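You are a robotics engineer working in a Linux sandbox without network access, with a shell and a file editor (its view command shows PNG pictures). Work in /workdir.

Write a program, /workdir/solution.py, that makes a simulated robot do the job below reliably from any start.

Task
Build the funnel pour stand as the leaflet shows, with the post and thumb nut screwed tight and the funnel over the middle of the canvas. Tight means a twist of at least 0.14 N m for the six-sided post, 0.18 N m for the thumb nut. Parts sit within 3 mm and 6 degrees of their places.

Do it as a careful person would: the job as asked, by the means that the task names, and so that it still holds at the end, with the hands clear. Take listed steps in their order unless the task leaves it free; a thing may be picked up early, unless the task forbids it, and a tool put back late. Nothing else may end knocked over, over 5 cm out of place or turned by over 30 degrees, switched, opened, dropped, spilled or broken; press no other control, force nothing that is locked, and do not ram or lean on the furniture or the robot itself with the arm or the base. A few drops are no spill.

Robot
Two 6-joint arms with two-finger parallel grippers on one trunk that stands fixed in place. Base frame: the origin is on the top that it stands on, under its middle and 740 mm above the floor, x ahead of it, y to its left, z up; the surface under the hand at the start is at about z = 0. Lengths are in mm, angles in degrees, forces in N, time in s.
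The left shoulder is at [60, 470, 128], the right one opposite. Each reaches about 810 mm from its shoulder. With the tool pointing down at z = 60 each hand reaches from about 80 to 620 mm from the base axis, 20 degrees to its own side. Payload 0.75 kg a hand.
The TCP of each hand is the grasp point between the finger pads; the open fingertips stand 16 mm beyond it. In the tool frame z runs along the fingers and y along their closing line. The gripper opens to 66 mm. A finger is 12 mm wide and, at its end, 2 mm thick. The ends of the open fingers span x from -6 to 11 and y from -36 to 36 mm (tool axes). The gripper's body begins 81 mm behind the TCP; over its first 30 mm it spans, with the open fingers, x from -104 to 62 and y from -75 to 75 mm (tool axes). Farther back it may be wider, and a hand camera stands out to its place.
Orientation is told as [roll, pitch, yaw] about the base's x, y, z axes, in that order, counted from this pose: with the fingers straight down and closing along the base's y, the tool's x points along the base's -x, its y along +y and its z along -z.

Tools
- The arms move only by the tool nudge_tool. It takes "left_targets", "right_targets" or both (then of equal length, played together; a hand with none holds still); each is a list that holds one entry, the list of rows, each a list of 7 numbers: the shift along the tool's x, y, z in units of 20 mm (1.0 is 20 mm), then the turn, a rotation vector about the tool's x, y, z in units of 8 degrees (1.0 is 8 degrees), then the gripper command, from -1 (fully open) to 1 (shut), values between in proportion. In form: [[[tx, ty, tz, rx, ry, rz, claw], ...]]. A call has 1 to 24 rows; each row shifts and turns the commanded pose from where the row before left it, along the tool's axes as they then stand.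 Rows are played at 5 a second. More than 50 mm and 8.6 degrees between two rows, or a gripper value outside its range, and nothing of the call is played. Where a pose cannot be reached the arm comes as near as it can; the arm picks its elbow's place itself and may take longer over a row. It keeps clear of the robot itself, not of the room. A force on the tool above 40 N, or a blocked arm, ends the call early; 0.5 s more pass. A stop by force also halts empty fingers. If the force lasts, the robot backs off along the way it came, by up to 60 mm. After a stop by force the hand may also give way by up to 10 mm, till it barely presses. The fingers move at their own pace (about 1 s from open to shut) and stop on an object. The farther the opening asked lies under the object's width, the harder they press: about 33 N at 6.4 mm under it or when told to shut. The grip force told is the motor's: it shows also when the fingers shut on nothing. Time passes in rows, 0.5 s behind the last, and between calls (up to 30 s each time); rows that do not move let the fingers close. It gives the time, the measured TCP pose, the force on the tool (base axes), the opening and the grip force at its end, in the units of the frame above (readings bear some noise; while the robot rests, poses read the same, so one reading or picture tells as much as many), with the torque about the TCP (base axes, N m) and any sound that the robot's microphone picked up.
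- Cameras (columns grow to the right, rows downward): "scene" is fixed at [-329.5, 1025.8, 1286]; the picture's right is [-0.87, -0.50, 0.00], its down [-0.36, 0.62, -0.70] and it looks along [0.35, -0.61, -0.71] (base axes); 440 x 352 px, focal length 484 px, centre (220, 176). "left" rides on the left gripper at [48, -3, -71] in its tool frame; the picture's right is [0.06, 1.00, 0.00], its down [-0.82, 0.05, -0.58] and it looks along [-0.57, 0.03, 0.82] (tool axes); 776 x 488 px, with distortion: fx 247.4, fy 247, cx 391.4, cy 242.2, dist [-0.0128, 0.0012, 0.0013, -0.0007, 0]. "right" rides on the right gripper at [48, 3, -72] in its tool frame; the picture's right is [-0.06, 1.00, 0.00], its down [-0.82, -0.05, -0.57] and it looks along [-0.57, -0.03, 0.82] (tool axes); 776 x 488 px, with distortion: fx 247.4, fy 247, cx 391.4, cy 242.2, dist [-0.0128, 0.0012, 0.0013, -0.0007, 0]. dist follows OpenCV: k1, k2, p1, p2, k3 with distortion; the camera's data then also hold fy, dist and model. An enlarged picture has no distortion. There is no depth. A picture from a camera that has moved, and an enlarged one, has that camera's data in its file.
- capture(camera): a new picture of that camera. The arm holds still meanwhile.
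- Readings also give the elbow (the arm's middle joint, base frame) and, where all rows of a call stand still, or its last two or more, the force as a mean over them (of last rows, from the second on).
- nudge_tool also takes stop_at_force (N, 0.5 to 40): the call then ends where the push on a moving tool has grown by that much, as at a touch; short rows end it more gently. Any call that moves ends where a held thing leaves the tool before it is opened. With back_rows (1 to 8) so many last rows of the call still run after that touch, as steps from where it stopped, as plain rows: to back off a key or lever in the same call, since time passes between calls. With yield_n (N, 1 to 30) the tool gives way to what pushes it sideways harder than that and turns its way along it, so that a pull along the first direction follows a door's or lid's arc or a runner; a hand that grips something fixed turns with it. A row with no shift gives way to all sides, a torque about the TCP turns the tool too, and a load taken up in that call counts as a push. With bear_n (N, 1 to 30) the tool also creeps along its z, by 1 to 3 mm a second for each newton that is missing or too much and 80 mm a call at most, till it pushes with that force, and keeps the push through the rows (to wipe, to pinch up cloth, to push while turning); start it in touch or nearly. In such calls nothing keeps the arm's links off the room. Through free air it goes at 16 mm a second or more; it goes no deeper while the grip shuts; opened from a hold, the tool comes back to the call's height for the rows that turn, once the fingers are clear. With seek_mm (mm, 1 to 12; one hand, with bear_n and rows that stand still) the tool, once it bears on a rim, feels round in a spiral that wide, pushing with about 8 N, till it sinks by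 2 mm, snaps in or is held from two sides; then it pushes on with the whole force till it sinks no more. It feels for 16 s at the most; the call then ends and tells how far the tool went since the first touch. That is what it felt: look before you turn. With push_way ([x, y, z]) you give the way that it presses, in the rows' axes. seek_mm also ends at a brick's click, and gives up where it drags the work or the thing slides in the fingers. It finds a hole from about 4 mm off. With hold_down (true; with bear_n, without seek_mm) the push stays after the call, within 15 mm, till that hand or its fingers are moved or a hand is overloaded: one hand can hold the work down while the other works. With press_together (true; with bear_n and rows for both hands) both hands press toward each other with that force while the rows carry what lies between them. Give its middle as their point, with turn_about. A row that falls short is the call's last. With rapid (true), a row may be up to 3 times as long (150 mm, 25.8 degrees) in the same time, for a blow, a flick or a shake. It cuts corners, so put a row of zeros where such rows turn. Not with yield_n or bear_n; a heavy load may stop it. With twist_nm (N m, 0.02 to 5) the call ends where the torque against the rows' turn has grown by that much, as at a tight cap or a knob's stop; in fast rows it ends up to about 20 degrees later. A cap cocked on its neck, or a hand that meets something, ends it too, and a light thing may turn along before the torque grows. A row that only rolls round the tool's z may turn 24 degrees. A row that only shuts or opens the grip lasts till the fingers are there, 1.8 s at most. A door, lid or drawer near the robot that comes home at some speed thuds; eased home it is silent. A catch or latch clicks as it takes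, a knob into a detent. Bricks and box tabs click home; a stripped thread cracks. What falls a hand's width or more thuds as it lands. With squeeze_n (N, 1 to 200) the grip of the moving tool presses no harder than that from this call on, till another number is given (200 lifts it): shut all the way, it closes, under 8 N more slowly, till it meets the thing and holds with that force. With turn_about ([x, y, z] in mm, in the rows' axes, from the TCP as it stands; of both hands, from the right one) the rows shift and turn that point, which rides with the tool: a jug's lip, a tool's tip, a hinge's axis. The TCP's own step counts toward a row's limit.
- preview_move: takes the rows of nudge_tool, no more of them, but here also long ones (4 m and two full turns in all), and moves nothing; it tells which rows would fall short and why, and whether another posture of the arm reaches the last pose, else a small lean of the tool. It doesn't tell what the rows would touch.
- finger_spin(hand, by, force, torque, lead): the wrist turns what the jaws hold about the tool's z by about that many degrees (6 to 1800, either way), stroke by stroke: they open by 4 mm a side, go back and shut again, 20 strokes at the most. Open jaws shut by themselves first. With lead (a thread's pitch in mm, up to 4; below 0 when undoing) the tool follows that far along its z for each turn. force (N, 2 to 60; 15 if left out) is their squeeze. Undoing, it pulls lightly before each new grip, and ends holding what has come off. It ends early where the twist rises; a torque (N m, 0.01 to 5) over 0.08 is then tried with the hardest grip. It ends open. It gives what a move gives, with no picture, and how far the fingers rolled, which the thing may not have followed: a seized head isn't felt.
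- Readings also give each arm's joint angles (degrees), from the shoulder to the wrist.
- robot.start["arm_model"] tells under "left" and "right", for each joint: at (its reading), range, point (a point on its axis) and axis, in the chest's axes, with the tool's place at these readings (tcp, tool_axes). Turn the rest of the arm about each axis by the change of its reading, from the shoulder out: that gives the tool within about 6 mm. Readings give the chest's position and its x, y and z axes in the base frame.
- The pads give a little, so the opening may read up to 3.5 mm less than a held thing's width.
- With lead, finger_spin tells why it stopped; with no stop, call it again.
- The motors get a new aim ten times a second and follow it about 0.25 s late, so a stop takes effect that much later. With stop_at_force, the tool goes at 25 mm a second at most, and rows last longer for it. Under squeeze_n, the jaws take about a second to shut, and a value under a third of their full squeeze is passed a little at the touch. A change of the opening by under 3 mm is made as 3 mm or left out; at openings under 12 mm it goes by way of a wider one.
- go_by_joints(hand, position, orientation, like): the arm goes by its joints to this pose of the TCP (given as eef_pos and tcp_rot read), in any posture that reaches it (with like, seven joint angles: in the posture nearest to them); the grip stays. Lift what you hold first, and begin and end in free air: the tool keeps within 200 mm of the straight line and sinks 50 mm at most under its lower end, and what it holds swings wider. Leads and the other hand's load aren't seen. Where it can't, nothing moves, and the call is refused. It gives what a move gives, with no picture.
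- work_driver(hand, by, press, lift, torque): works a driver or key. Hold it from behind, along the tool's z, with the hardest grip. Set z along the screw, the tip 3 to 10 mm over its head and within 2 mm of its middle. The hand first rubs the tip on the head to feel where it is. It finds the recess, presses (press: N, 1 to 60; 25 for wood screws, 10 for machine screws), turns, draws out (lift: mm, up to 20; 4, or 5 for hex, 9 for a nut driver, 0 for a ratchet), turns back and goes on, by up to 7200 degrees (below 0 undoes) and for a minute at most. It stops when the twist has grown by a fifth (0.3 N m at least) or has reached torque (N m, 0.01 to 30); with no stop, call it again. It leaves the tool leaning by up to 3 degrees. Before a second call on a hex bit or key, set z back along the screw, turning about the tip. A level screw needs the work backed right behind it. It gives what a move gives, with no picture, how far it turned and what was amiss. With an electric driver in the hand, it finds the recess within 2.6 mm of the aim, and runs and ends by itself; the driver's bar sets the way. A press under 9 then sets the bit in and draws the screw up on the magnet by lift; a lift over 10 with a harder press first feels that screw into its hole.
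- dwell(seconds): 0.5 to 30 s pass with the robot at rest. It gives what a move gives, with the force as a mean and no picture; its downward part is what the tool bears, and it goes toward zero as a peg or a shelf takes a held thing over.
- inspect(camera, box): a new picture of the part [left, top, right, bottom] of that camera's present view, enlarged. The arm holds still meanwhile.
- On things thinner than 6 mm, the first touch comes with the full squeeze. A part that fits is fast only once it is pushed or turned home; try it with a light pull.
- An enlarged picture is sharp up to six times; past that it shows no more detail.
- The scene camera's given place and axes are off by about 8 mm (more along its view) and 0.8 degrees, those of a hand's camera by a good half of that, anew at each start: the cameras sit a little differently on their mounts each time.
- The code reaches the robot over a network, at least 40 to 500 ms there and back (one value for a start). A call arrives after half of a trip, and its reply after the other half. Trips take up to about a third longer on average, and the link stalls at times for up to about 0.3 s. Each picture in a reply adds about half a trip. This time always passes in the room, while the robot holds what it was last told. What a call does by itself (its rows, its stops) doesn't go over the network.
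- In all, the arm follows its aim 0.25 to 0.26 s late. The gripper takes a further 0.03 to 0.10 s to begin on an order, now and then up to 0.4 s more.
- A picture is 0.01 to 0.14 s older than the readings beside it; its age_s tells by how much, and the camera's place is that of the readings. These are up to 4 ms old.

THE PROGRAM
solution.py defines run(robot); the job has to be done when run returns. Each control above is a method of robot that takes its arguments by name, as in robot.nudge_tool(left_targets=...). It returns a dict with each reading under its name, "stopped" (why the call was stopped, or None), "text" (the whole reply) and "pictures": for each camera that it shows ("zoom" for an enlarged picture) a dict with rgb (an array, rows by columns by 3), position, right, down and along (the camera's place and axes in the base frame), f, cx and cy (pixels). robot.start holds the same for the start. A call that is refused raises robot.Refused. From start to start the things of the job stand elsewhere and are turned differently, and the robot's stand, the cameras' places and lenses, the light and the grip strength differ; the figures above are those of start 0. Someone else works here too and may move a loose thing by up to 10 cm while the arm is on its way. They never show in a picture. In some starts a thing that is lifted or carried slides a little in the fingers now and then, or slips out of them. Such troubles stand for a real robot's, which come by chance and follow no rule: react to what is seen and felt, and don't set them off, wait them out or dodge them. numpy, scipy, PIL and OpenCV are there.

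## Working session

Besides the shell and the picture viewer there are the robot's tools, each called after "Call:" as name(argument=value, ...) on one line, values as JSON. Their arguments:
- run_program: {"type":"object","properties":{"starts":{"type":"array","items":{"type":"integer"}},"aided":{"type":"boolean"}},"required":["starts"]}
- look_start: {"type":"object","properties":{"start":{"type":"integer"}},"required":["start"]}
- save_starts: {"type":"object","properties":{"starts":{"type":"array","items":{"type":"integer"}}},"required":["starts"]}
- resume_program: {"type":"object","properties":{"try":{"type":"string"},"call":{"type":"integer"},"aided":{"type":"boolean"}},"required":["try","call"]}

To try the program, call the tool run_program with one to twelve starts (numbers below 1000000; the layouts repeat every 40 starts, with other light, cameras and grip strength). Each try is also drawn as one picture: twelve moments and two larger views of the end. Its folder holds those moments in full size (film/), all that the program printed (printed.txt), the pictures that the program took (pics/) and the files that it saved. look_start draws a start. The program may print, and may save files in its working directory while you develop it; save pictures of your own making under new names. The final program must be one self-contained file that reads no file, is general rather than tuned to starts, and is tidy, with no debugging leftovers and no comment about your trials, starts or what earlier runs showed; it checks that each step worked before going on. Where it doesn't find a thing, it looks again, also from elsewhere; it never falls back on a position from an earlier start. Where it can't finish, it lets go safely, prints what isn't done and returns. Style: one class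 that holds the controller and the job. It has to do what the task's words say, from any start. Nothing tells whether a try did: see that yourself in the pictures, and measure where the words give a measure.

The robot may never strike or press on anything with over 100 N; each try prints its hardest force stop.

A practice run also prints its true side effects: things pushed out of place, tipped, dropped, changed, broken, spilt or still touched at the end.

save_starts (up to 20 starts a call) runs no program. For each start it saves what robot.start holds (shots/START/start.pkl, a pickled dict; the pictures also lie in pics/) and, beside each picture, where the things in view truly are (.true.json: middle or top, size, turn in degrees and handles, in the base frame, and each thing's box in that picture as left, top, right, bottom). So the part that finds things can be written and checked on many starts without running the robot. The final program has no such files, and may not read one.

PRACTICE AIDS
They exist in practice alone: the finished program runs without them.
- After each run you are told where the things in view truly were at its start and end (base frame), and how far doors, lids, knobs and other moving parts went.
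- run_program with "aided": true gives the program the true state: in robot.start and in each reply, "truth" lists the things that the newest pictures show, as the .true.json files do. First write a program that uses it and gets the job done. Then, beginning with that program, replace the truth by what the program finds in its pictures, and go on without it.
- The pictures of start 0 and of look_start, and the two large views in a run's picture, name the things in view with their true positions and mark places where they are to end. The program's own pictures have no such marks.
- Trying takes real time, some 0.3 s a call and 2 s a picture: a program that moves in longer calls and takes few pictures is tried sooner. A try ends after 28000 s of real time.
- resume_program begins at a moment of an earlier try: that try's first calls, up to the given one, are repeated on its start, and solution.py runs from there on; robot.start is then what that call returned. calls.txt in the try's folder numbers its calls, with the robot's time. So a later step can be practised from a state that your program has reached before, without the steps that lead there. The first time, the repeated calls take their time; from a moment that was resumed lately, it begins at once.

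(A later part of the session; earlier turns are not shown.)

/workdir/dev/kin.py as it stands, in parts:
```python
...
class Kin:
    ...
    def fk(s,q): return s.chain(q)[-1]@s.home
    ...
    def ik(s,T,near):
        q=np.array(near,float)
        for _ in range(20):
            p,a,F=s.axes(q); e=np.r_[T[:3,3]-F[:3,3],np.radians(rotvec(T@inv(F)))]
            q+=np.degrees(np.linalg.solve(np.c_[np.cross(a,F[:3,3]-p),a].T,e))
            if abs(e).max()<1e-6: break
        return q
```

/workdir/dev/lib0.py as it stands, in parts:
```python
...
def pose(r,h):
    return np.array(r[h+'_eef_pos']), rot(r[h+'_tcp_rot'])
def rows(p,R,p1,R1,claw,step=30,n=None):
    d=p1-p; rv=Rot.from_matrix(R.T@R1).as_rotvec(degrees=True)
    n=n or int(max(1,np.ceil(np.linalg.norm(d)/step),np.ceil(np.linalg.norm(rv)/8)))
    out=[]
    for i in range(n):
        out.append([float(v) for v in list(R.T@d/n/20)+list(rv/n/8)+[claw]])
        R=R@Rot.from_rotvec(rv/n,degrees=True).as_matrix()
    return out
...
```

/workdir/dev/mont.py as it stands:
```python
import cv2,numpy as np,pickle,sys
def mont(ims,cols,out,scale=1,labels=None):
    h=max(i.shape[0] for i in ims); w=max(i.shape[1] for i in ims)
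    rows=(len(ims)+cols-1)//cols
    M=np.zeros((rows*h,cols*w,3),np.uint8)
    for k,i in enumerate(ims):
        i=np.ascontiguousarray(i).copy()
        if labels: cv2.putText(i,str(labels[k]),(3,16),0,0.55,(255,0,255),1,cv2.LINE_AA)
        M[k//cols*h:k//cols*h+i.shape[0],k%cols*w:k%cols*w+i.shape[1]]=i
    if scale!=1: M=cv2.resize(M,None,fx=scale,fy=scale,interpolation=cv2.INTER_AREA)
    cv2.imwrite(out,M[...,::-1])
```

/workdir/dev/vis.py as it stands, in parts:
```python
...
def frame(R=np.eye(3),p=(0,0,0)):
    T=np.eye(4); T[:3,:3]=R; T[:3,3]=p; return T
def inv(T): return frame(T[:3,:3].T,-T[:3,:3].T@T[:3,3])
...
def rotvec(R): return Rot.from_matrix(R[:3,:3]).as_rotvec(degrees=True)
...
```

```bash
cd /workdir/dev; python3 -c "
import pickle,numpy as np
np.set_printoptions(precision=2,suppress=True,linewidth=200,sign=' ',floatmode='fixed')
L=pickle.load(open('../runs/010_start5/log.pkl','rb'))
for tag,t,aim,q,g,e,qr,F in L:
    if tag!='up': print('%-6s %5.1f'%(tag,t),'q-g',q-g,'read-g',qr-g,e,F)
"
```

```text
go       7.2 q-g [-0.08 -0.28  0.45 -0.26  0.16  0.16] read-g [-0.05 -0.37  0.49 -0.24  0.06  0.11] [ 0.40 -2.90  0.10] [-6.9, -14.2, -1.9]
zero     8.0 q-g [-0.09 -0.32  0.48 -0.22  0.07  0.15] read-g [-0.05 -0.27  0.49 -0.24  0.06  0.11] [ 0.40 -2.70  0.20] [-5.5, -12.9, -2.3]
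zero     8.7 q-g [-0.09 -0.27  0.39 -0.22  0.12  0.15] read-g [-0.05 -0.27  0.49 -0.24  0.06  0.11] [ 0.50 -2.50  0.30] [-5.1, -12.8, -1.1]
zero     9.5 q-g [-0.05 -0.29  0.39 -0.31  0.09  0.21] read-g [-0.05 -0.27  0.39 -0.24  0.06  0.11] [ 0.50 -2.40  0.40] [-5.2, -11.8, -1.4]
zero    10.3 q-g [-0.07 -0.29  0.41 -0.31  0.07  0.18] read-g [-0.05 -0.27  0.39 -0.24  0.06  0.11] [ 0.70 -2.50  0.30] [-4.0, -11.0, -1.2]
zero    11.1 q-g [-0.07 -0.27  0.37 -0.31  0.10  0.18] read-g [-0.05 -0.27  0.39 -0.24  0.06  0.11] [ 0.70 -2.40  0.40] [-4.4, -10.4, -1.3]
dwell   12.7 q-g [-0.09 -0.29  0.40 -0.27 -0.01  0.16] read-g [-0.05 -0.27  0.29 -0.24  0.06  0.11] [ 0.80 -2.20  0.40] [-3.9, -9.9, -1.5]
dwell   14.2 q-g [-0.09 -0.25  0.31 -0.27  0.04  0.06] read-g [-0.05 -0.27  0.29 -0.24  0.06  0.11] [ 0.90 -2.00  0.50] [-3.2, -8.9, -0.2]
dwell   15.8 q-g [-0.07 -0.23  0.30 -0.27  0.03  0.07] read-g [-0.05 -0.17  0.19 -0.34  0.06  0.11] [ 0.80 -1.90  0.40] [-3.8, -8.7, -0.8]
stepx   16.6 q-g [-0.02 -0.19  0.32 -0.27 -0.04  0.12] read-g [-0.00 -0.11  0.25 -0.34  0.04  0.15] [ 0.50 -1.60 -0.10] [-5.8, -13.5, -2.3]
stepx   17.4 q-g [ 0.02 -0.20  0.35 -0.27 -0.05  0.17] read-g [ 0.04 -0.14  0.31 -0.34  0.02  0.19] [ 0.10 -1.50 -0.10] [-6.2, -11.7, -2.8]
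stepx   18.2 q-g [ 0.06 -0.21  0.35 -0.27 -0.04  0.21] read-g [ 0.08 -0.18  0.36 -0.34 -0.00  0.23] [-0.20 -1.40 -0.00] [-4.9, -11.8, -3.0]
stepx   19.0 q-g [ 0.10 -0.22  0.36 -0.27 -0.04  0.24] read-g [ 0.13 -0.21  0.32 -0.34 -0.02  0.28] [-0.50 -1.30  0.00] [-5.5, -11.6, -2.5]
stepx   19.8 q-g [ 0.18 -0.27  0.42 -0.36 -0.09  0.35] read-g [ 0.17 -0.25  0.38 -0.34 -0.05  0.32] [-0.90 -1.20  0.10] [-5.0, -10.7, -2.1]
stepx   20.6 q-g [ 0.22 -0.28  0.43 -0.36 -0.10  0.38] read-g [ 0.21 -0.28  0.43 -0.34 -0.07  0.36] [-1.20 -1.10  0.10] [-4.8, -8.8, -1.9]
stepx   21.4 q-g [ 0.27 -0.30  0.45 -0.36 -0.09  0.43] read-g [ 0.26 -0.32  0.49 -0.34 -0.09  0.41] [-1.60 -1.00  0.20] [-4.3, -8.9, -0.7]
stepx   22.2 q-g [ 0.27 -0.13  0.33 -0.27 -0.10  0.42] read-g [ 0.30 -0.15  0.35 -0.34 -0.11  0.45] [-1.70 -0.40 -0.60] [-7.0, -13.9, -2.5]
stepx   22.9 q-g [ 0.33 -0.16  0.35 -0.36 -0.14  0.39] read-g [ 0.34 -0.19  0.41 -0.34 -0.14  0.39] [-1.80 -0.30 -0.50] [-4.2, -8.3, -0.5]
stepx   23.7 q-g [ 0.35 -0.17  0.38 -0.36 -0.15  0.51] read-g [ 0.29 -0.23  0.47 -0.34 -0.16  0.43] [-2.00 -0.30 -0.50] [-3.8, -7.6, -1.2]
stepx   24.5 q-g [ 0.27 -0.22  0.44 -0.32 -0.25  0.42] read-g [ 0.23 -0.16  0.42 -0.34 -0.18  0.38] [-1.50 -0.40 -0.40] [-7.2, -15.0, -3.5]
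stepx   25.3 q-g [ 0.31 -0.23  0.44 -0.32 -0.24  0.46] read-g [ 0.27 -0.20  0.38 -0.34 -0.20  0.42] [-1.80 -0.30 -0.30] [-5.5, -13.6, -2.8]
stepx   26.1 q-g [ 0.31 -0.23  0.44 -0.32 -0.24  0.36] read-g [ 0.31 -0.23  0.44 -0.34 -0.23  0.36] [-1.80 -0.30 -0.30] [-5.7, -11.8, -3.5]
stepx   26.9 q-g [ 0.32 -0.25  0.44 -0.32 -0.23  0.37] read-g [ 0.36 -0.27  0.50 -0.34 -0.25  0.41] [-1.90 -0.30 -0.20] [-5.5, -12.3, -2.8]
stepx   27.7 q-g [ 0.32 -0.25  0.43 -0.32 -0.21  0.37] read-g [ 0.30 -0.30  0.46 -0.34 -0.27  0.45] [-1.90 -0.30 -0.10] [-7.1, -12.8, -3.7]
stepx   28.5 q-g [ 0.36 -0.29  0.49 -0.32 -0.24  0.41] read-g [ 0.34 -0.34  0.52 -0.34 -0.30  0.49] [-2.30 -0.30 -0.10] [-5.6, -11.3, -2.5]
stepz   29.3 q-g [ 0.32 -0.31  0.37 -0.32 -0.10  0.38] read-g [ 0.34 -0.36  0.44 -0.34 -0.19  0.39] [-2.00 -0.40  0.70] [-5.7, -11.6, -1.4]
stepz   30.1 q-g [ 0.29 -0.31  0.31 -0.32 -0.04  0.34] read-g [ 0.24 -0.28  0.35 -0.34 -0.09  0.39] [-1.70 -0.50  1.00] [-4.8, -9.0, -0.2]
stepz   30.8 q-g [ 0.29 -0.31  0.33 -0.32 -0.06  0.34] read-g [ 0.24 -0.20  0.17 -0.34  0.01  0.39] [-1.70 -0.50  0.90] [-4.7, -10.1, -0.5]
stepz   31.6 q-g [ 0.29 -0.31  0.21 -0.32  0.06  0.34] read-g [ 0.24 -0.22  0.09 -0.34  0.11  0.39] [-1.70 -0.40  1.50] [-4.8, -10.2, 0.1]
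stepz   32.4 q-g [ 0.25 -0.29  0.08 -0.32  0.18  0.30] read-g [ 0.24 -0.25  0.01 -0.34  0.22  0.29] [-1.30 -0.40  2.10] [-2.7, -6.2, 0.9]
stepz   33.2 q-g [ 0.25 -0.19 -0.02 -0.32  0.17  0.30] read-g [ 0.24 -0.17 -0.07 -0.34  0.22  0.29] [-1.10 -0.00  1.70] [-3.3, -7.8, 1.5]
stepz   34.0 q-g [ 0.21 -0.11 -0.12 -0.32  0.19  0.27] read-g [ 0.24 -0.09 -0.15 -0.34  0.22  0.29] [-0.70  0.20  1.50] [-3.1, -7.1, 0.6]
stepz   34.9 q-g [ 0.21 -0.10 -0.23 -0.32  0.29  0.26] read-g [ 0.24 -0.11 -0.23 -0.34  0.32  0.29] [-0.60  0.30  2.00] [-3.4, -7.5, 0.4]
stepz   35.6 q-g [ 0.22 -0.13 -0.30 -0.33  0.18  0.28] read-g [ 0.24 -0.13 -0.31 -0.34  0.22  0.29] [-0.40  1.00  2.70] [-0.7, -0.6, 2.3]
stepz   36.4 q-g [ 0.22 -0.15 -0.37 -0.33  0.26  0.28] read-g [ 0.24 -0.16 -0.39 -0.34  0.33  0.29] [-0.40  1.00  3.20] [-1.6, -1.2, 2.5]
stepz   37.2 q-g [ 0.25 -0.11 -0.52 -0.38  0.24  0.31] read-g [ 0.24 -0.08 -0.47 -0.34  0.13  0.29] [-0.10  1.70  3.60] [1.0, 3.1, 3.8]
stepz   38.0 q-g [ 0.24 -0.14 -0.54 -0.38  0.29  0.31] read-g [ 0.24 -0.10 -0.55 -0.34  0.23  0.29] [-0.10  1.60  4.00] [0.4, 2.4, 4.6]
stepz   38.8 q-g [ 0.20 -0.17 -0.57 -0.29  0.17  0.25] read-g [ 0.24 -0.13 -0.62 -0.34  0.13  0.29] [ 0.20  2.10  4.40] [1.3, 2.5, 5.1]
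stepz   39.7 q-g [ 0.21 -0.13 -0.68 -0.33  0.32  0.27] read-g [ 0.24 -0.15 -0.60 -0.34  0.23  0.29] [ 0.20  2.00  4.60] [0.2, 3.2, 4.3]
stepz   40.5 q-g [ 0.23 -0.16 -0.59 -0.33  0.27  0.29] read-g [ 0.24 -0.17 -0.58 -0.34  0.23  0.29] [ 0.00  1.90  4.40] [1.6, 3.3, 5.3]
stepz   41.3 q-g [ 0.21 -0.24 -0.24 -0.33 -0.00  0.27] read-g [ 0.24 -0.20 -0.36 -0.34  0.14  0.29] [-0.10  1.30  3.30] [2.4, 4.8, 4.9]
dith    43.9 q-g [-0.05  0.84 -0.24 -0.28  0.25  0.09] read-g [-0.05  0.83 -0.21 -0.34  0.16  0.11] [ 1.30 -0.60 -5.90] [-1.1, 0.2, -2.1]
dith    46.5 q-g [ 0.03  0.82 -0.45 -0.30  0.05  0.08] read-g [ 0.05  0.83 -0.41 -0.34 -0.04  0.01] [ 1.40  1.20 -4.60] [2.8, 6.4, -0.2]
dith    49.1 q-g [ 0.13  0.43  0.14 -0.56  0.17  0.33] read-g [ 0.15  0.43  0.09 -0.54  0.16  0.31] [ 0.20 -1.50 -4.30] [1.9, 3.2, -0.5]
dith    51.7 q-g [ 0.20  0.48 -0.08 -0.43  0.29  0.27] read-g [ 0.25  0.53 -0.11 -0.44  0.26  0.21] [-0.50 -0.60 -3.60] [-1.6, -4.0, -2.6]
dith    54.3 q-g [-0.02  0.66 -0.07 -0.43  0.10  0.06] read-g [-0.05  0.73 -0.11 -0.44  0.16  0.11] [ 1.40 -0.80 -5.20] [0.6, 0.8, -0.4]
dith    56.9 q-g [ 0.09  0.66  0.30 -0.56 -0.22  0.29] read-g [ 0.05  0.73  0.29 -0.54 -0.14  0.31] [ 0.80 -1.10 -7.10] [4.4, 8.1, 0.0]
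dith    59.6 q-g [ 0.23  0.59  0.06 -0.56  0.09  0.33] read-g [ 0.25  0.63 -0.01 -0.54  0.06  0.41] [-0.30 -0.60 -5.30] [-1.7, -3.7, -2.4]
dith    62.1 q-g [ 0.11  0.52  0.08 -0.52  0.04  0.20] read-g [ 0.15  0.63 -0.01 -0.54  0.16  0.21] [ 0.50 -0.90 -4.80] [-1.9, -3.4, -2.6]
dith20  67.2 q-g [ 0.15  0.65 -0.44 -0.47  0.35  0.43] read-g [ 0.15  0.63 -0.41 -0.54  0.36  0.41] [ 0.60  0.40 -3.20] [2.0, 5.6, 0.8]
dith20  72.1 q-g [ 0.26  0.96 -0.47 -0.51  0.38  0.25] read-g [ 0.25  0.93 -0.41 -0.54  0.26  0.21] [-0.20  0.70 -5.70] [-2.6, -5.0, -4.8]
dith20  77.1 q-g [ 0.22  0.89 -0.29 -0.60  0.23  0.43] read-g [ 0.25  0.93 -0.21 -0.64  0.16  0.41] [ 0.30  0.20 -6.00] [0.4, -0.4, -2.4]
dith20  82.1 q-g [ 0.12  0.77 -0.36 -0.56  0.34  0.52] read-g [ 0.15  0.83 -0.41 -0.54  0.36  0.51] [ 0.90 -0.10 -4.60] [-1.4, -3.5, -2.7]
dith20  87.1 q-g [ 0.21  0.85 -0.38 -0.52  0.18  0.49] read-g [ 0.25  0.93 -0.51 -0.54  0.26  0.51] [ 0.40  0.80 -5.20] [3.8, 8.1, 0.7]
dith20  92.1 q-g [ 0.17  0.52 -0.34 -0.48  0.38  0.35] read-g [ 0.15  0.53 -0.41 -0.54  0.36  0.41] [ 0.20 -0.00 -2.60] [-3.7, -8.0, -2.1]
dith20  97.1 q-g [ 0.23  1.09 -0.56 -0.64  0.39  0.24] read-g [ 0.25  1.13 -0.61 -0.54  0.36  0.31] [ 0.60  0.70 -6.30] [-4.5, -8.5, -5.0]
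dith20 102.1 q-g [ 0.21  1.09 -0.28 -0.55  0.14  0.21] read-g [ 0.25  1.13 -0.31 -0.54  0.16  0.21] [ 0.30  0.40 -7.80] [2.3, 6.2, -1.0]
down   106.1 q-g [ 0.25  0.97 -0.98 -0.62  0.40  0.36] read-g [ 0.25  0.93 -0.91 -0.54  0.36  0.31] [ 1.10  2.50 -3.10] [4.3, 8.9, 2.1]
down   110.1 q-g [ 0.25  0.91 -1.31 -0.58  0.70  0.34] read-g [ 0.25  0.93 -1.31 -0.54  0.76  0.31] [ 1.20  2.90 -0.90] [3.6, 8.4, 3.8]
down   114.1 q-g [ 0.23  0.84 -0.99 -0.58  0.44  0.33] read-g [ 0.25  0.83 -1.11 -0.54  0.56  0.31] [ 1.10  2.40 -2.00] [3.5, 9.8, 4.0]
down   118.1 q-g [ 0.24  0.82 -1.18 -0.58  0.66  0.33] read-g [ 0.25  0.83 -1.21 -0.54  0.66  0.31] [ 1.10  2.50 -0.80] [4.6, 8.9, 3.3]
down   122.1 q-g [ 0.22  0.76 -1.30 -0.54  0.74  0.31] read-g [ 0.25  0.83 -1.31 -0.54  0.76  0.31] [ 1.20  2.70  0.30] [3.8, 6.8, 4.7]
down   126.0 q-g [ 0.22  0.67 -1.12 -0.54  0.65  0.31] read-g [ 0.25  0.73 -1.21 -0.54  0.76  0.31] [ 1.00  2.30  0.10] [4.4, 7.4, 4.0]
slow   132.6 q-g [ 0.23  0.69 -1.61 -0.49  1.03  0.31] read-g [ 0.25  0.73 -1.61 -0.54  1.06  0.31] [ 1.10  3.10  2.50] [2.8, 6.1, 4.7]
slow   139.3 q-g [ 0.25  0.68 -1.67 -0.53  1.19  0.33] read-g [ 0.25  0.63 -1.61 -0.44  1.16  0.31] [ 1.00  2.80  2.90] [2.9, 6.7, 4.7]
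slow   145.9 q-g [ 0.23  0.61 -1.79 -0.53  1.38  0.31] read-g [ 0.25  0.63 -1.81 -0.44  1.36  0.31] [ 1.10  2.60  4.10] [3.1, 6.5, 4.5]
slow   152.5 q-g [ 0.21  0.55 -1.71 -0.44  1.40  0.27] read-g [ 0.25  0.53 -1.71 -0.44  1.36  0.31] [ 0.80  2.30  4.20] [3.8, 6.2, 3.7]
slow   159.2 q-g [ 0.22  0.54 -1.81 -0.44  1.51  0.29] read-g [ 0.25  0.53 -1.81 -0.44  1.46  0.31] [ 0.70  2.40  4.80] [2.9, 7.5, 4.1]
slow   165.8 q-g [ 0.23  0.45 -1.97 -0.49  1.63  0.30] read-g [ 0.25  0.53 -2.11 -0.44  1.66  0.31] [ 0.90  2.60  6.40] [3.1, 5.8, 4.1]
dwell10 176.5 q-g [ 0.21  0.52 -1.75 -0.48  1.57  0.29] read-g [ 0.25  0.53 -1.81 -0.44  1.56  0.31] [ 0.70  1.90  4.70] [1.1, 1.4, 2.4]
dwell10 187.1 q-g [ 0.22  0.60 -1.70 -0.43  1.56  0.29] read-g [ 0.25  0.63 -1.71 -0.44  1.56  0.31] [ 0.40  1.80  3.70] [0.2, -0.1, 1.2]
dwell10 197.7 q-g [ 0.22  0.62 -1.63 -0.43  1.47  0.29] read-g [ 0.25  0.63 -1.61 -0.44  1.46  0.31] [ 0.40  1.80  3.20] [0.5, -0.3, 0.8]
dwell10 208.3 q-g [ 0.22  0.65 -1.64 -0.43  1.46  0.28] read-g [ 0.25  0.63 -1.61 -0.44  1.46  0.31] [ 0.50  1.90  3.00] [-0.3, -0.6, 0.6]
dwell10 218.8 q-g [ 0.23  0.65 -1.60 -0.43  1.42  0.29] read-g [ 0.25  0.73 -1.61 -0.44  1.46  0.31] [ 0.40  1.90  2.80] [0.0, 0.3, 0.3]
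dwell10 229.4 q-g [ 0.23  0.65 -1.59 -0.43  1.40  0.29] read-g [ 0.25  0.73 -1.61 -0.44  1.46  0.31] [ 0.40  1.90  2.70] [-0.1, -0.1, -1.2]
```

```bash
cd /workdir; cat > solution.py <<'E'
import sys; sys.path.insert(0,'/workdir/dev')
from kin import *; from lib0 import pose,Bot; import pickle
np.set_printoptions(precision=2,suppress=True,linewidth=200,sign=' ',floatmode='fixed')
def run(robot):
    Bot(robot).go('left',[200,330,250],[0,0,0],verbose=False)
    h='right'; P=np.array([260,-30,120.]); f=open('out.txt','w')
    def rec(r,tag):
        print('%-8s %6.1f'%(tag,r['t']),np.array(r[h+'_eef_pos'])-P,r[h+'_tcp_rot'],r.get(h+'_mean force',r[h+'_contact_force']),r['stopped'] or '',file=f,flush=True)
    def mv(zs,tag): rec(robot.nudge_tool(right_targets=[[[0,0,-float(z)/20,0,0,0,-1] for z in zs]]),tag)
    def rest():
        robot.dwell(seconds=30); rec(robot.dwell(seconds=30),'rest')
    def home():
        r=robot.go_by_joints(hand=h,position=list(map(float,P)),orientation=[0,0,0]); rec(r,'joints'); return r
    print(home()['text'][-300:]); rest()
    print(robot.preview_move(right_targets=[[[0,0,0,0,0,0,-1]]])['text'])
    print(robot.preview_move(right_targets=[[[-40,0,0,0,0,0,-1]]])['text'])
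    for i in range(3): mv([30],'up'); mv([-30],'down')
    rest()
    for i in range(3): mv([30],'up'); mv([-1.5]*20,'slow')
    rest()
    for i in range(3): mv([1.5]*20,'slowup'); mv([-30],'down')
    rest()
    for i in range(3): mv([1.5]*12+[-1.5]*12,'updown')
    rest()
    for i in range(3): mv([8]+[-16,16]*4+[-8],'dith')
    rest()
    home(); rest()
    for i in range(10): mv([0.5],'tiny')
    rest()
    home(); mv([0,0],'zero'); rest()
E
```

```text
(no output)
```

Call:
run_program(starts=[5])

```text
start 5: the program ran to its end; ended at 626 s after 59 calls; force stops 0; side effects: none; picture: runs/011_start5/film.png
truly, at the start (base frame, mm): drip pan middle [334.0, -39.0, 11.0], turned 100.0 degrees; canvas riser middle [449.0, 292.0, 21.0], turned 105.0 degrees; canvas riser middle [357.0, 139.0, 21.0], turned -81.0 degrees; canvas riser middle [421.0, 195.0, 21.0], turned -67.0 degrees; canvas riser middle [254.0, 182.0, 21.0], turned 3.0 degrees; small canvas middle [336.0, 237.0, 49.0], turned -97.0 degrees; spacer sleeve middle [441.0, -316.0, 31.0], turned -35.0 degrees; ring arm middle [336.0, -347.0, 16.0], turned -65.0 degrees; pouring funnel middle [440.0, -245.0, 49.0], turned 90.0 degrees; funnel divider middle [306.0, -216.0, 28.0], turned -34.0 degrees; six-sided post middle [455.0, -385.0, 82.0], turned 90.0 degrees; thumb nut middle [224.0, -231.0, 8.0], turned 49.0 degrees; riser board middle [376.0, 231.0, 21.0], turned -97.0 degrees; funnel board middle [365.0, -305.0, 31.0], turned -90.0 degrees; funnel stand leaflet middle [648.0, -9.0, 133.0], turned -91.0 degrees; red painting t-shirt middle [306.0, -579.0, 35.0], its own corners (two of the hem, then the upper outer ends) [[246.0, -603.0, 1.0], [297.0,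 -556.0, 1.0], [412.0, -590.0, 1.0], [330.0, -618.0, 1.0]], the middle of its top edge [322.0, -600.0, 77.0], 17% lying open
truly, at the end (base frame, mm): drip pan middle [334.0, -39.0, 11.0], turned 100.0 degrees; canvas riser middle [449.0, 292.0, 21.0], turned 105.0 degrees; canvas riser middle [357.0, 139.0, 21.0], turned -81.0 degrees; canvas riser middle [421.0, 195.0, 21.0], turned -67.0 degrees; canvas riser middle [254.0, 182.0, 21.0], turned 3.0 degrees; small canvas middle [336.0, 237.0, 49.0], turned -97.0 degrees; spacer sleeve middle [441.0, -316.0, 31.0], turned -35.0 degrees; ring arm middle [336.0, -347.0, 16.0], turned -65.0 degrees; pouring funnel middle [440.0, -245.0, 49.0], turned 90.0 degrees; funnel divider middle [306.0, -216.0, 28.0], turned -34.0 degrees; six-sided post middle [455.0, -385.0, 82.0], turned 90.0 degrees; thumb nut middle [224.0, -231.0, 8.0], turned 49.0 degrees; riser board middle [376.0, 231.0, 21.0], turned -97.0 degrees; funnel board middle [365.0, -305.0, 31.0], turned -90.0 degrees; yellow towel middle [335.0, 486.0, 22.0], its own corners [[279.0, 530.0, 1.0], [241.0, 446.0, 28.0], [267.0, 419.0, 1.0], [475.0, 424.0, 3.0]], 28% lying open; funnel stand leaflet middle [648.0, -9.0, 133.0], turned -91.0 degrees
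-7.0, -13.3, -1.6]
right_wrist_torque: [-0.28, 0.12, 0.01]
right_finger_gap: 66.0
right_grasp_force: 0.0
right_joint angles: [65.7, 26.8, 0.0, 74.0, 0.0, 80.6, 65.2]
right_elbow: [138.1, -297.9, 369.1]
chest position: [0.0, -0.0, 127.9]
chest axes: [[1.0, 0.0, 0.0], [0.0, 1.0, 0.0], [0.0, 0.0, 1.0]]
every row is in reach
right hand would fall short: row 1 (row 1: the arm is stretched; short by 630.0 mm and 0.0 degrees; no clear posture reaches the last pose from here)
```

```bash
cd /workdir; cat runs/011_start5/out.txt; cat runs/011_start5/printed.txt; head -20 runs/011_start5/calls.txt
```

```text
joints      4.0 [-3.30 -4.20 -7.00] [-1.3, 0.6, 0.5] [-7.0, -13.3, -1.6] 
rest       65.2 [-1.00 -1.90 -8.60] [-1.1, 0.4, 0.3] [-0.69, -1.4, 0.34] 
up         66.2 [-1.30 -2.20 11.60] [-2.0, 0.9, 0.3] [-1.6, -2.9, -6.3] 
down       67.0 [-0.20 -0.50 -5.40] [-0.9, 0.4, 0.2] [4.4, 6.3, 2.7] 
up         67.8 [-0.90 -1.60 12.50] [-1.9, 0.8, 0.2] [-2.3, -5.0, -5.8] 
down       68.5 [-0.30  0.00 -4.50] [-0.8, 0.3, 0.2] [2.4, 6.2, 4.5] 
up         69.3 [-1.10 -2.30 11.50] [-2.0, 0.9, 0.2] [-1.2, -2.8, -6.7] 
down       70.1 [-0.70 -0.50 -6.00] [-0.9, 0.4, 0.1] [3.0, 6.1, 3.6] 
rest      131.3 [-2.20 -1.30 -9.00] [-1.1, 0.5, 0.2] [0.14, 0.09, 0.16] 
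up        132.1 [-2.10 -1.00 13.20] [-1.9, 0.8, 0.2] [-1.7, -4.6, -5.9] 
slow      136.7 [-1.00 -0.90 -7.00] [-0.8, 0.3, 0.2] [0.7, 3.8, 1.9] 
up        137.5 [-1.50 -2.50 11.30] [-2.0, 0.9, 0.2] [-1.2, -3.4, -6.0] 
slow      142.1 [-0.40 -0.20 -5.70] [-0.7, 0.3, 0.2] [1.3, 5.7, 4.2] 
up        142.8 [-2.10 -3.50  9.60] [-2.2, 1.0, 0.2] [-0.3, -0.9, -7.1] 
slow      147.4 [-1.00 -0.80 -6.30] [-0.8, 0.3, 0.2] [3.3, 7.7, 3.8] 
rest      208.6 [-1.30 -2.40 -9.30] [-1.1, 0.5, 0.2] [0.01, 0.0, 0.16] 
slowup    213.2 [-0.90 -2.10 13.40] [-1.9, 0.8, 0.1] [-1.6, -3.3, -5.4] 
down      213.9 [-0.10 -0.40 -5.00] [-0.7, 0.3, 0.2] [2.8, 6.0, 3.8] 
slowup    218.6 [-1.00 -2.30 13.30] [-1.9, 0.8, 0.1] [-2.7, -4.8, -7.1] 
down      219.3 [-0.20 -0.20 -4.80] [-0.6, 0.2, 0.2] [1.5, 3.8, 4.1] 
slowup    223.9 [-1.40 -2.90 12.90] [-2.0, 0.9, 0.1] [-1.3, -5.4, -6.5] 
down      224.7 [-0.60 -1.40 -4.50] [-0.9, 0.4, 0.2] [3.6, 7.4, 4.0] 
rest      285.9 [-0.90 -2.50 -7.80] [-1.1, 0.5, 0.1] [0.22, 0.44, 0.33] 
updown    291.2 [-0.10 -0.50 -4.70] [-0.6, 0.2, 0.1] [2.3, 4.3, 5.5] 
updown    296.6 [-0.50 -1.40 -7.00] [-0.8, 0.3, 0.2] [3.3, 6.7, 3.8] 
updown    302.1 [-0.30 -0.90 -6.10] [-0.7, 0.3, 0.2] [2.9, 5.0, 4.9] 
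rest      363.2 [-0.50 -2.10 -9.50] [-1.1, 0.5, 0.1] [-0.21, -0.34, 0.22] 
dith      365.8 [-0.80 -2.50 -9.50] [-1.2, 0.5, 0.1] [2.1, 2.9, 1.7] 
dith      368.4 [-0.70 -2.40 -7.80] [-1.2, 0.5, 0.1] [2.6, 2.3, 1.8] 
dith      371.0 [-0.60 -1.50 -5.80] [-1.1, 0.5, 0.1] [-0.2, -1.0, 0.8] 
rest      432.2 [-0.70 -0.60 -7.50] [-1.1, 0.4, 0.2] [-0.11, -0.42, 0.18] 
joints    433.0 [-0.70 -1.00 -8.80] [-1.0, 0.4, 0.2] [4.2, 9.2, 3.2] 
rest      494.1 [-1.20 -1.90 -9.80] [-1.1, 0.5, 0.2] [0.24, 0.6, -0.03] 
tiny      494.9 [-1.20 -1.90 -9.80] [-1.1, 0.5, 0.2] [-2.9, -7.2, -2.5] 
tiny      495.9 [-1.40 -2.30 -9.60] [-1.3, 0.5, 0.2] [-3.5, -9.7, -4.0] 
tiny      496.7 [-1.40 -2.20 -9.50] [-1.2, 0.5, 0.2] [-4.8, -8.5, -2.8] 
tiny      497.5 [-1.20 -2.20 -9.20] [-1.2, 0.5, 0.2] [-2.9, -6.0, -3.0] 
tiny      498.3 [-1.20 -2.20 -9.10] [-1.2, 0.5, 0.2] [-3.1, -5.4, -2.8] 
tiny      499.1 [-1.40 -2.60 -9.00] [-1.4, 0.6, 0.2] [-4.2, -8.8, -3.7] 
tiny      499.9 [-1.40 -2.50 -8.80] [-1.3, 0.6, 0.2] [-4.1, -8.2, -3.7] 
tiny      500.7 [-1.60 -3.00 -8.80] [-1.5, 0.6, 0.2] [-2.5, -7.6, -5.1] 
tiny      501.5 [-1.60 -2.90 -8.70] [-1.4, 0.6, 0.2] [-2.6, -5.4, -3.1] 
tiny      502.3 [-1.50 -2.80 -8.50] [-1.4, 0.6, 0.2] [-3.5, -5.7, -4.0] 
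rest      563.4 [-0.80 -1.90 -4.70] [-1.1, 0.5, 0.2] [0.03, 0.05, -0.26] 
joints    564.2 [-0.40 -0.80 -5.80] [-0.8, 0.3, 0.2] [3.0, 7.7, 4.5] 
zero      565.2 [-0.40 -0.90 -6.10] [-0.8, 0.3, 0.2] [2.97, 5.64, 3.95] 
rest      626.5 [-1.00 -1.70 -9.00] [-1.1, 0.5, 0.2] [0.0, -0.15, 0.17] 
-7.0, -13.3, -1.6]
right_wrist_torque: [-0.28, 0.12, 0.01]
right_finger_gap: 66.0
right_grasp_force: 0.0
right_joint angles: [65.7, 26.8, 0.0, 74.0, 0.0, 80.6, 65.2]
right_elbow: [138.1, -297.9, 369.1]
chest position: [0.0, -0.0, 127.9]
chest axes: [[1.0, 0.0, 0.0], [0.0, 1.0, 0.0], [0.0, 0.0, 1.0]]
every row is in reach
right hand would fall short: row 1 (row 1: the arm is stretched; short by 630.0 mm and 0.0 degrees; no clear posture reaches the last pose from here)
1 2.8 s nudge_tool
2 4.0 s go_by_joints
3 34.6 s dwell
4 65.2 s dwell
5 65.3 s preview_move
6 65.4 s preview_move
7 66.2 s nudge_tool
8 67.0 s nudge_tool
9 67.8 s nudge_tool
10 68.5 s nudge_tool
11 69.3 s nudge_tool
12 70.1 s nudge_tool
13 100.7 s dwell
14 131.3 s dwell
15 132.1 s nudge_tool
16 136.7 s nudge_tool
17 137.5 s nudge_tool
18 142.1 s nudge_tool
19 142.8 s nudge_tool
20 147.4 s nudge_tool
```

```bash
cd /workdir; cat > solution.py <<'E'
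import sys; sys.path.insert(0,'/workdir/dev')
from kin import *; from lib0 import pose,Bot; import pickle
np.set_printoptions(precision=2,suppress=True,linewidth=200,sign=' ',floatmode='fixed')
U=[0,1,3,4,5,6]
def run(robot):
    Bot(robot).go('left',[200,330,250],[0,0,0],verbose=False)
    h='right'; k=Kin(robot.start['arm_model'][h]); f=open('out.txt','w'); S={}; rng=np.random.default_rng(1)
    d=np.array([.2,.6,.42,.25,.3,.25])
    def meas(r):
        p,R=pose(r,h); S['q']=k.ik(frame(R,p),np.array(r[h+'_joint angles'])[U])
    meas(robot.start)
    def stepq(dq,n):
        q=S['q']; rows=[]; T=k.fk(q)
        for i in range(n):
            N=k.fk(q+dq*(i+1)/n); e=inv(T)@N; T=N; rows.append([*map(float,e[:3,3]/20),*map(float,rotvec(e)/8),-1])
        meas(robot.nudge_tool(right_targets=[rows]))
        S['p']=np.clip(S['p']+dq-(S['q']-q),-d,d)
    at=lambda P:k.ik(frame(np.diag([-1.,1,-1]),P),S['q'])
    for mode in (0,1,2):
      for P in ([260,-30,120.],[250,-250,120],[300,-20,150],[380,-200,180]):
        q0=S['q']; P=np.array(P,float)+rng.uniform(-3,3,3)
        meas(robot.go_by_joints(hand=h,position=list(map(float,P+[0,0,50])),orientation=[0,0,0])); S['p']=np.clip(S['q']-q0,-d,d)
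        out=[]
        for z in (25,18,12,8,5,3,2,1,0,-3,-6):
            g=at(P+[0,0,z]); e=g-S['q']
            if mode:
                share=0.6 if mode==1 else 0.9
                take=np.sign(e)*np.maximum(share*d-np.sign(e)*S['p'],0)*np.clip(abs(e)/0.1,0,1)
                e=e+take
            stepq(e,4 if z==25 else 2)
            out.append(k.fk(S['q'])[:3,3]-P-[0,0,z])
        out=np.array(out)
        print(mode,'lat',np.hypot(out[:,0],out[:,1]),'z',out[-6:,2],'rot',rotvec(k.fk(S['q'])@inv(k.fk(g))),file=f,flush=True)
E
```

```text
(no output)
```

Call:
run_program(starts=[5,39])

```text
start 5: the program ran to its end; ended at 159 s after 145 calls; force stops 0; side effects: none; picture: runs/012_start5/film.png
truly, at the start (base frame, mm): drip pan middle [334.0, -39.0, 11.0], turned 100.0 degrees; canvas riser middle [449.0, 292.0, 21.0], turned 105.0 degrees; canvas riser middle [357.0, 139.0, 21.0], turned -81.0 degrees; canvas riser middle [421.0, 195.0, 21.0], turned -67.0 degrees; canvas riser middle [254.0, 182.0, 21.0], turned 3.0 degrees; small canvas middle [336.0, 237.0, 49.0], turned -97.0 degrees; spacer sleeve middle [441.0, -316.0, 31.0], turned -35.0 degrees; ring arm middle [336.0, -347.0, 16.0], turned -65.0 degrees; pouring funnel middle [440.0, -245.0, 49.0], turned 90.0 degrees; funnel divider middle [306.0, -216.0, 28.0], turned -34.0 degrees; six-sided post middle [455.0, -385.0, 82.0], turned 90.0 degrees; thumb nut middle [224.0, -231.0, 8.0], turned 49.0 degrees; riser board middle [376.0, 231.0, 21.0], turned -97.0 degrees; funnel board middle [365.0, -305.0, 31.0], turned -90.0 degrees; funnel stand leaflet middle [648.0, -9.0, 133.0], turned -91.0 degrees; red painting t-shirt middle [306.0, -579.0, 35.0], its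 own corners (two of the hem, then the upper outer ends) [[246.0, -603.0, 1.0], [297.0, -556.0, 1.0], [412.0, -590.0, 1.0], [330.0, -618.0, 1.0]], the middle of its top edge [322.0, -600.0, 77.0], 17% lying open
truly, at the end (base frame, mm): drip pan middle [334.0, -39.0, 11.0], turned 100.0 degrees; canvas riser middle [449.0, 292.0, 21.0], turned 105.0 degrees; canvas riser middle [357.0, 139.0, 21.0], turned -81.0 degrees; canvas riser middle [421.0, 195.0, 21.0], turned -67.0 degrees; canvas riser middle [254.0, 182.0, 21.0], turned 3.0 degrees; small canvas middle [336.0, 237.0, 49.0], turned -97.0 degrees; spacer sleeve middle [441.0, -316.0, 31.0], turned -35.0 degrees; ring arm middle [336.0, -347.0, 16.0], turned -65.0 degrees; pouring funnel middle [440.0, -245.0, 49.0], turned 90.0 degrees; funnel divider middle [306.0, -216.0, 28.0], turned -34.0 degrees; six-sided post middle [455.0, -385.0, 82.0], turned 90.0 degrees; thumb nut middle [224.0, -231.0, 8.0], turned 49.0 degrees; funnel board middle [365.0, -305.0, 31.0], turned -90.0 degrees; riser board middle [376.0, 231.0, 21.0], turned -97.0 degrees; yellow towel middle [335.0, 486.0, 22.0], its own corners [[279.0, 530.0, 1.0], [241.0, 446.0, 28.0], [267.0, 419.0, 1.0], [475.0, 424.0, 3.0]], 28% lying open; funnel stand leaflet middle [648.0, -9.0, 133.0], turned -91.0 degrees

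start 39: the program ran to its end; ended at 180 s after 145 calls; force stops 0; side effects: none; picture: runs/012_start39/film.png
truly, at the start (base frame, mm): drip pan middle [305.0, 10.0, 11.0], turned -90.0 degrees; canvas riser middle [352.0, 229.0, 21.0], turned -71.0 degrees; canvas riser middle [393.0, 322.0, 21.0], turned 126.0 degrees; canvas riser middle [358.0, 174.0, 21.0], turned 178.0 degrees; small canvas middle [275.0, 275.0, 49.0], turned -90.0 degrees; spacer sleeve middle [416.0, -262.0, 31.0], turned 179.0 degrees; ring arm middle [285.0, -300.0, 16.0], turned -90.0 degrees; pouring funnel middle [439.0, -111.0, 20.0], turned 169.0 degrees; funnel divider middle [288.0, -225.0, 28.0], turned -119.0 degrees; six-sided post middle [405.0, -335.0, 82.0], turned 90.0 degrees; thumb nut middle [183.0, -232.0, 11.0], turned -86.0 degrees; funnel board middle [315.0, -255.0, 31.0], turned -90.0 degrees; funnel stand leaflet middle [585.0, 10.0, 133.0], turned -90.0 degrees; riser board middle [315.0, 275.0, 21.0], turned -90.0 degrees; red painting t-shirt middle [256.0, -529.0, 35.0], its own corners (two of the hem, then the upper outer ends) [[196.0, -553.0, 1.0], [247.0, -506.0, 1.0], [362.0, -540.0, 1.0], [280.0, -568.0, 1.0]], the middle of its top edge [272.0, -550.0, 77.0], 17% lying open
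truly, at the end (base frame, mm): drip pan middle [305.0, 10.0, 11.0], turned -90.0 degrees; canvas riser middle [352.0, 229.0, 21.0], turned -71.0 degrees; canvas riser middle [393.0, 322.0, 21.0], turned 126.0 degrees; canvas riser middle [358.0, 174.0, 21.0], turned 178.0 degrees; small canvas middle [275.0, 275.0, 49.0], turned -90.0 degrees; spacer sleeve middle [416.0, -262.0, 31.0], turned 179.0 degrees; ring arm middle [285.0, -300.0, 16.0], turned -90.0 degrees; pouring funnel middle [439.0, -111.0, 20.0], turned 169.0 degrees; funnel divider middle [288.0, -225.0, 28.0], turned -119.0 degrees; six-sided post middle [405.0, -335.0, 82.0], turned 90.0 degrees; thumb nut middle [183.0, -232.0, 11.0], turned -86.0 degrees; funnel board middle [315.0, -255.0, 31.0], turned -90.0 degrees; riser board middle [315.0, 275.0, 21.0], turned -90.0 degrees; funnel stand leaflet middle [585.0, 10.0, 133.0], turned -90.0 degrees; yellow towel middle [285.0, 536.0, 22.0], its own corners [[229.0, 580.0, 1.0], [191.0, 496.0, 28.0], [217.0, 469.0, 1.0], [425.0, 474.0, 3.0]], 28% lying open; red painting t-shirt middle [256.0, -529.0, 35.0], its own corners (two of the hem, then the upper outer ends) [[196.0, -553.0, 1.0], [247.0, -506.0, 1.0], [362.0, -540.0, 1.0], [280.0, -568.0, 1.0]], the middle of its top edge [272.0, -550.0, 77.0], 17% lying open
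```

```bash
cd /workdir; cat runs/012_start*/out.txt
```

```text
0 lat [ 1.97  1.58  0.64  1.15  0.85  0.55  1.40  0.40  0.37  0.83  0.60] z [ 1.84  1.74 -1.06 -0.96 -0.76  1.04] rot [ 0.00  0.10 -0.00]
0 lat [ 1.55  0.17  0.52  0.58  0.47  0.52  0.65  0.99  1.01  1.53  0.30] z [-1.04 -0.14 -0.34  0.26  2.36 -0.74] rot [ 0.20 -0.10  0.00]
0 lat [ 2.33  0.27  0.86  0.98  0.91  0.73  0.65  0.59  2.17  0.77  0.75] z [ 4.50  1.90  2.80  1.40 -1.60  0.00] rot [-0.20  0.00 -0.10]
0 lat [ 2.11  0.74  0.69  0.41  0.14  0.10  1.06  0.58  1.08  1.43  0.98] z [ 3.07  0.57 -4.03 -3.23 -0.63 -3.03] rot [-0.10  0.10  0.00]
1 lat [ 4.02  2.15  0.68  0.31  0.44  0.57  0.28  0.43  0.62  1.34  0.67] z [-0.02 -1.52 -1.42 -0.32 -1.52  0.18] rot [-0.10 -0.20  0.10]
1 lat [ 0.30  0.69  0.47  0.23  0.87  0.10  0.23  1.01  0.35  0.52  0.15] z [-0.92 -1.02 -0.12  0.28 -1.42 -1.22] rot [ 0.00  0.20  0.00]
1 lat [ 1.40  0.42  0.35  0.17  0.48  0.29  1.06  0.44  0.83  0.69  0.43] z [ 1.20  1.70  0.90  0.60 -0.50  0.80] rot [ 0.10 -0.10  0.20]
1 lat [ 2.50  1.82  0.71  0.09  0.23  0.59  0.85  0.63  0.57  0.43  0.62] z [-2.28 -1.78 -0.78 -2.28 -0.38 -2.08] rot [ 0.00 -0.20  0.10]
2 lat [ 5.39  3.05  0.40  0.14  0.65  0.31  0.68  0.86  0.47  1.07  0.31] z [-2.15 -1.95 -1.85 -0.55 -1.85  0.95] rot [ 0.20 -0.10  0.00]
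2 lat [ 0.14  0.59  0.15  0.45  0.45  0.24  0.97  0.31  0.47  0.60  0.07] z [-1.52 -0.22 -1.22 -0.72 -0.72 -0.42] rot [-0.10  0.10  0.10]
2 lat [ 1.12  0.71  0.72  1.00  1.21  0.44  0.60  0.40  0.50  0.78  0.36] z [-1.34 -4.34 -1.84  0.66 -2.14  0.86] rot [-0.10 -0.00  0.20]
2 lat [ 3.29  0.54  1.57  1.02  0.99  0.66  0.58  1.02  0.66  0.64  1.29] z [-2.80 -1.70  0.20 -0.20  0.40 -1.30] rot [-0.20  0.10 -0.10]
0 lat [ 4.52  1.15  1.13  0.66  0.58  1.00  0.42  1.05  0.90  1.20  1.11] z [ 2.34 -0.16 -3.06 -2.16 -0.76 -3.66] rot [-0.20 -0.00  0.10]
0 lat [ 0.69  1.22  1.15  1.02  1.12  0.95  1.12  1.07  0.70  1.50  0.13] z [-1.24 -0.44  0.26 -0.24  1.56 -0.44] rot [ 0.00 -0.10  0.00]
0 lat [ 2.96  1.05  0.75  0.78  0.54  0.82  1.15  1.08  0.98  1.83  0.81] z [ 1.10 -0.40  0.70  2.10  5.30  0.10] rot [ 0.20 -0.10  0.10]
0 lat [ 2.11  0.42  0.48  0.27  0.37  0.76  0.28  1.47  1.24  0.77  3.04] z [-0.83 -1.33 -2.93 -2.03  1.37  3.97] rot [ 0.30 -0.60 -0.20]
1 lat [ 4.33  3.30  1.52  0.35  1.71  2.53  0.84  0.62  0.63  0.60  0.50] z [-1.02 -0.02  0.88  0.78 -0.62 -0.62] rot [ 0.10 -0.10 -0.10]
1 lat [ 1.14  0.28  0.79  0.43  0.51  0.30  0.24  0.48  1.03  0.65  0.68] z [-1.22 -0.72  0.38 -0.22 -0.42 -0.42] rot [ 0.00 -0.00  0.00]
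1 lat [ 2.40  0.55  0.89  1.58  0.34  0.48  0.42  1.24  0.78  0.48  1.06] z [-1.70 -1.10 -0.00  0.50 -2.10 -0.20] rot [ 0.00  0.30 -0.10]
1 lat [ 2.53  1.41  0.39  0.68  0.21  0.73  1.28  0.94  1.66  0.63  1.24] z [-2.08 -2.48 -1.78 -1.58  1.32 -0.78] rot [ 0.00 -0.00 -0.10]
2 lat [ 3.46  3.32  0.18  0.78  0.18  0.51  0.59  0.06  0.37  0.81  0.36] z [-0.65 -0.85 -0.75 -0.65 -0.95 -1.05] rot [-0.00  0.10  0.10]
2 lat [ 0.93  0.79  0.85  0.56  0.68  0.74  0.17  0.63  0.14  1.59  1.71] z [-1.02 -0.12 -1.42 -0.92 -0.22 -1.22] rot [-0.40 -0.10 -0.10]
2 lat [ 2.81  1.20  0.20  0.41  0.53  0.14  0.72  0.50  1.29  0.67  1.31] z [-1.44 -0.34 -2.84 -0.54 -1.14 -2.34] rot [ 0.00  0.40 -0.00]
2 lat [ 3.04  2.76  0.42  0.74  0.95  0.54  1.13  1.56  0.78  1.23  0.96] z [-2.70 -1.30 -0.60 -1.70 -1.80 -0.60] rot [-0.30  0.10 -0.10]
```

```bash
cd /workdir/dev
python3 -c "
from mont import *
ims=[cv2.imread(f'../shots/{s}/pics/000_{c}.png')[:330,60:720,::-1] for s in range(0,40,2) for c in (['left','right'][s//2%2],)]
mont(ims,4,'../pics/a.png',0.72,list(range(0,40,2)))
"
```

```text
(no output)
```

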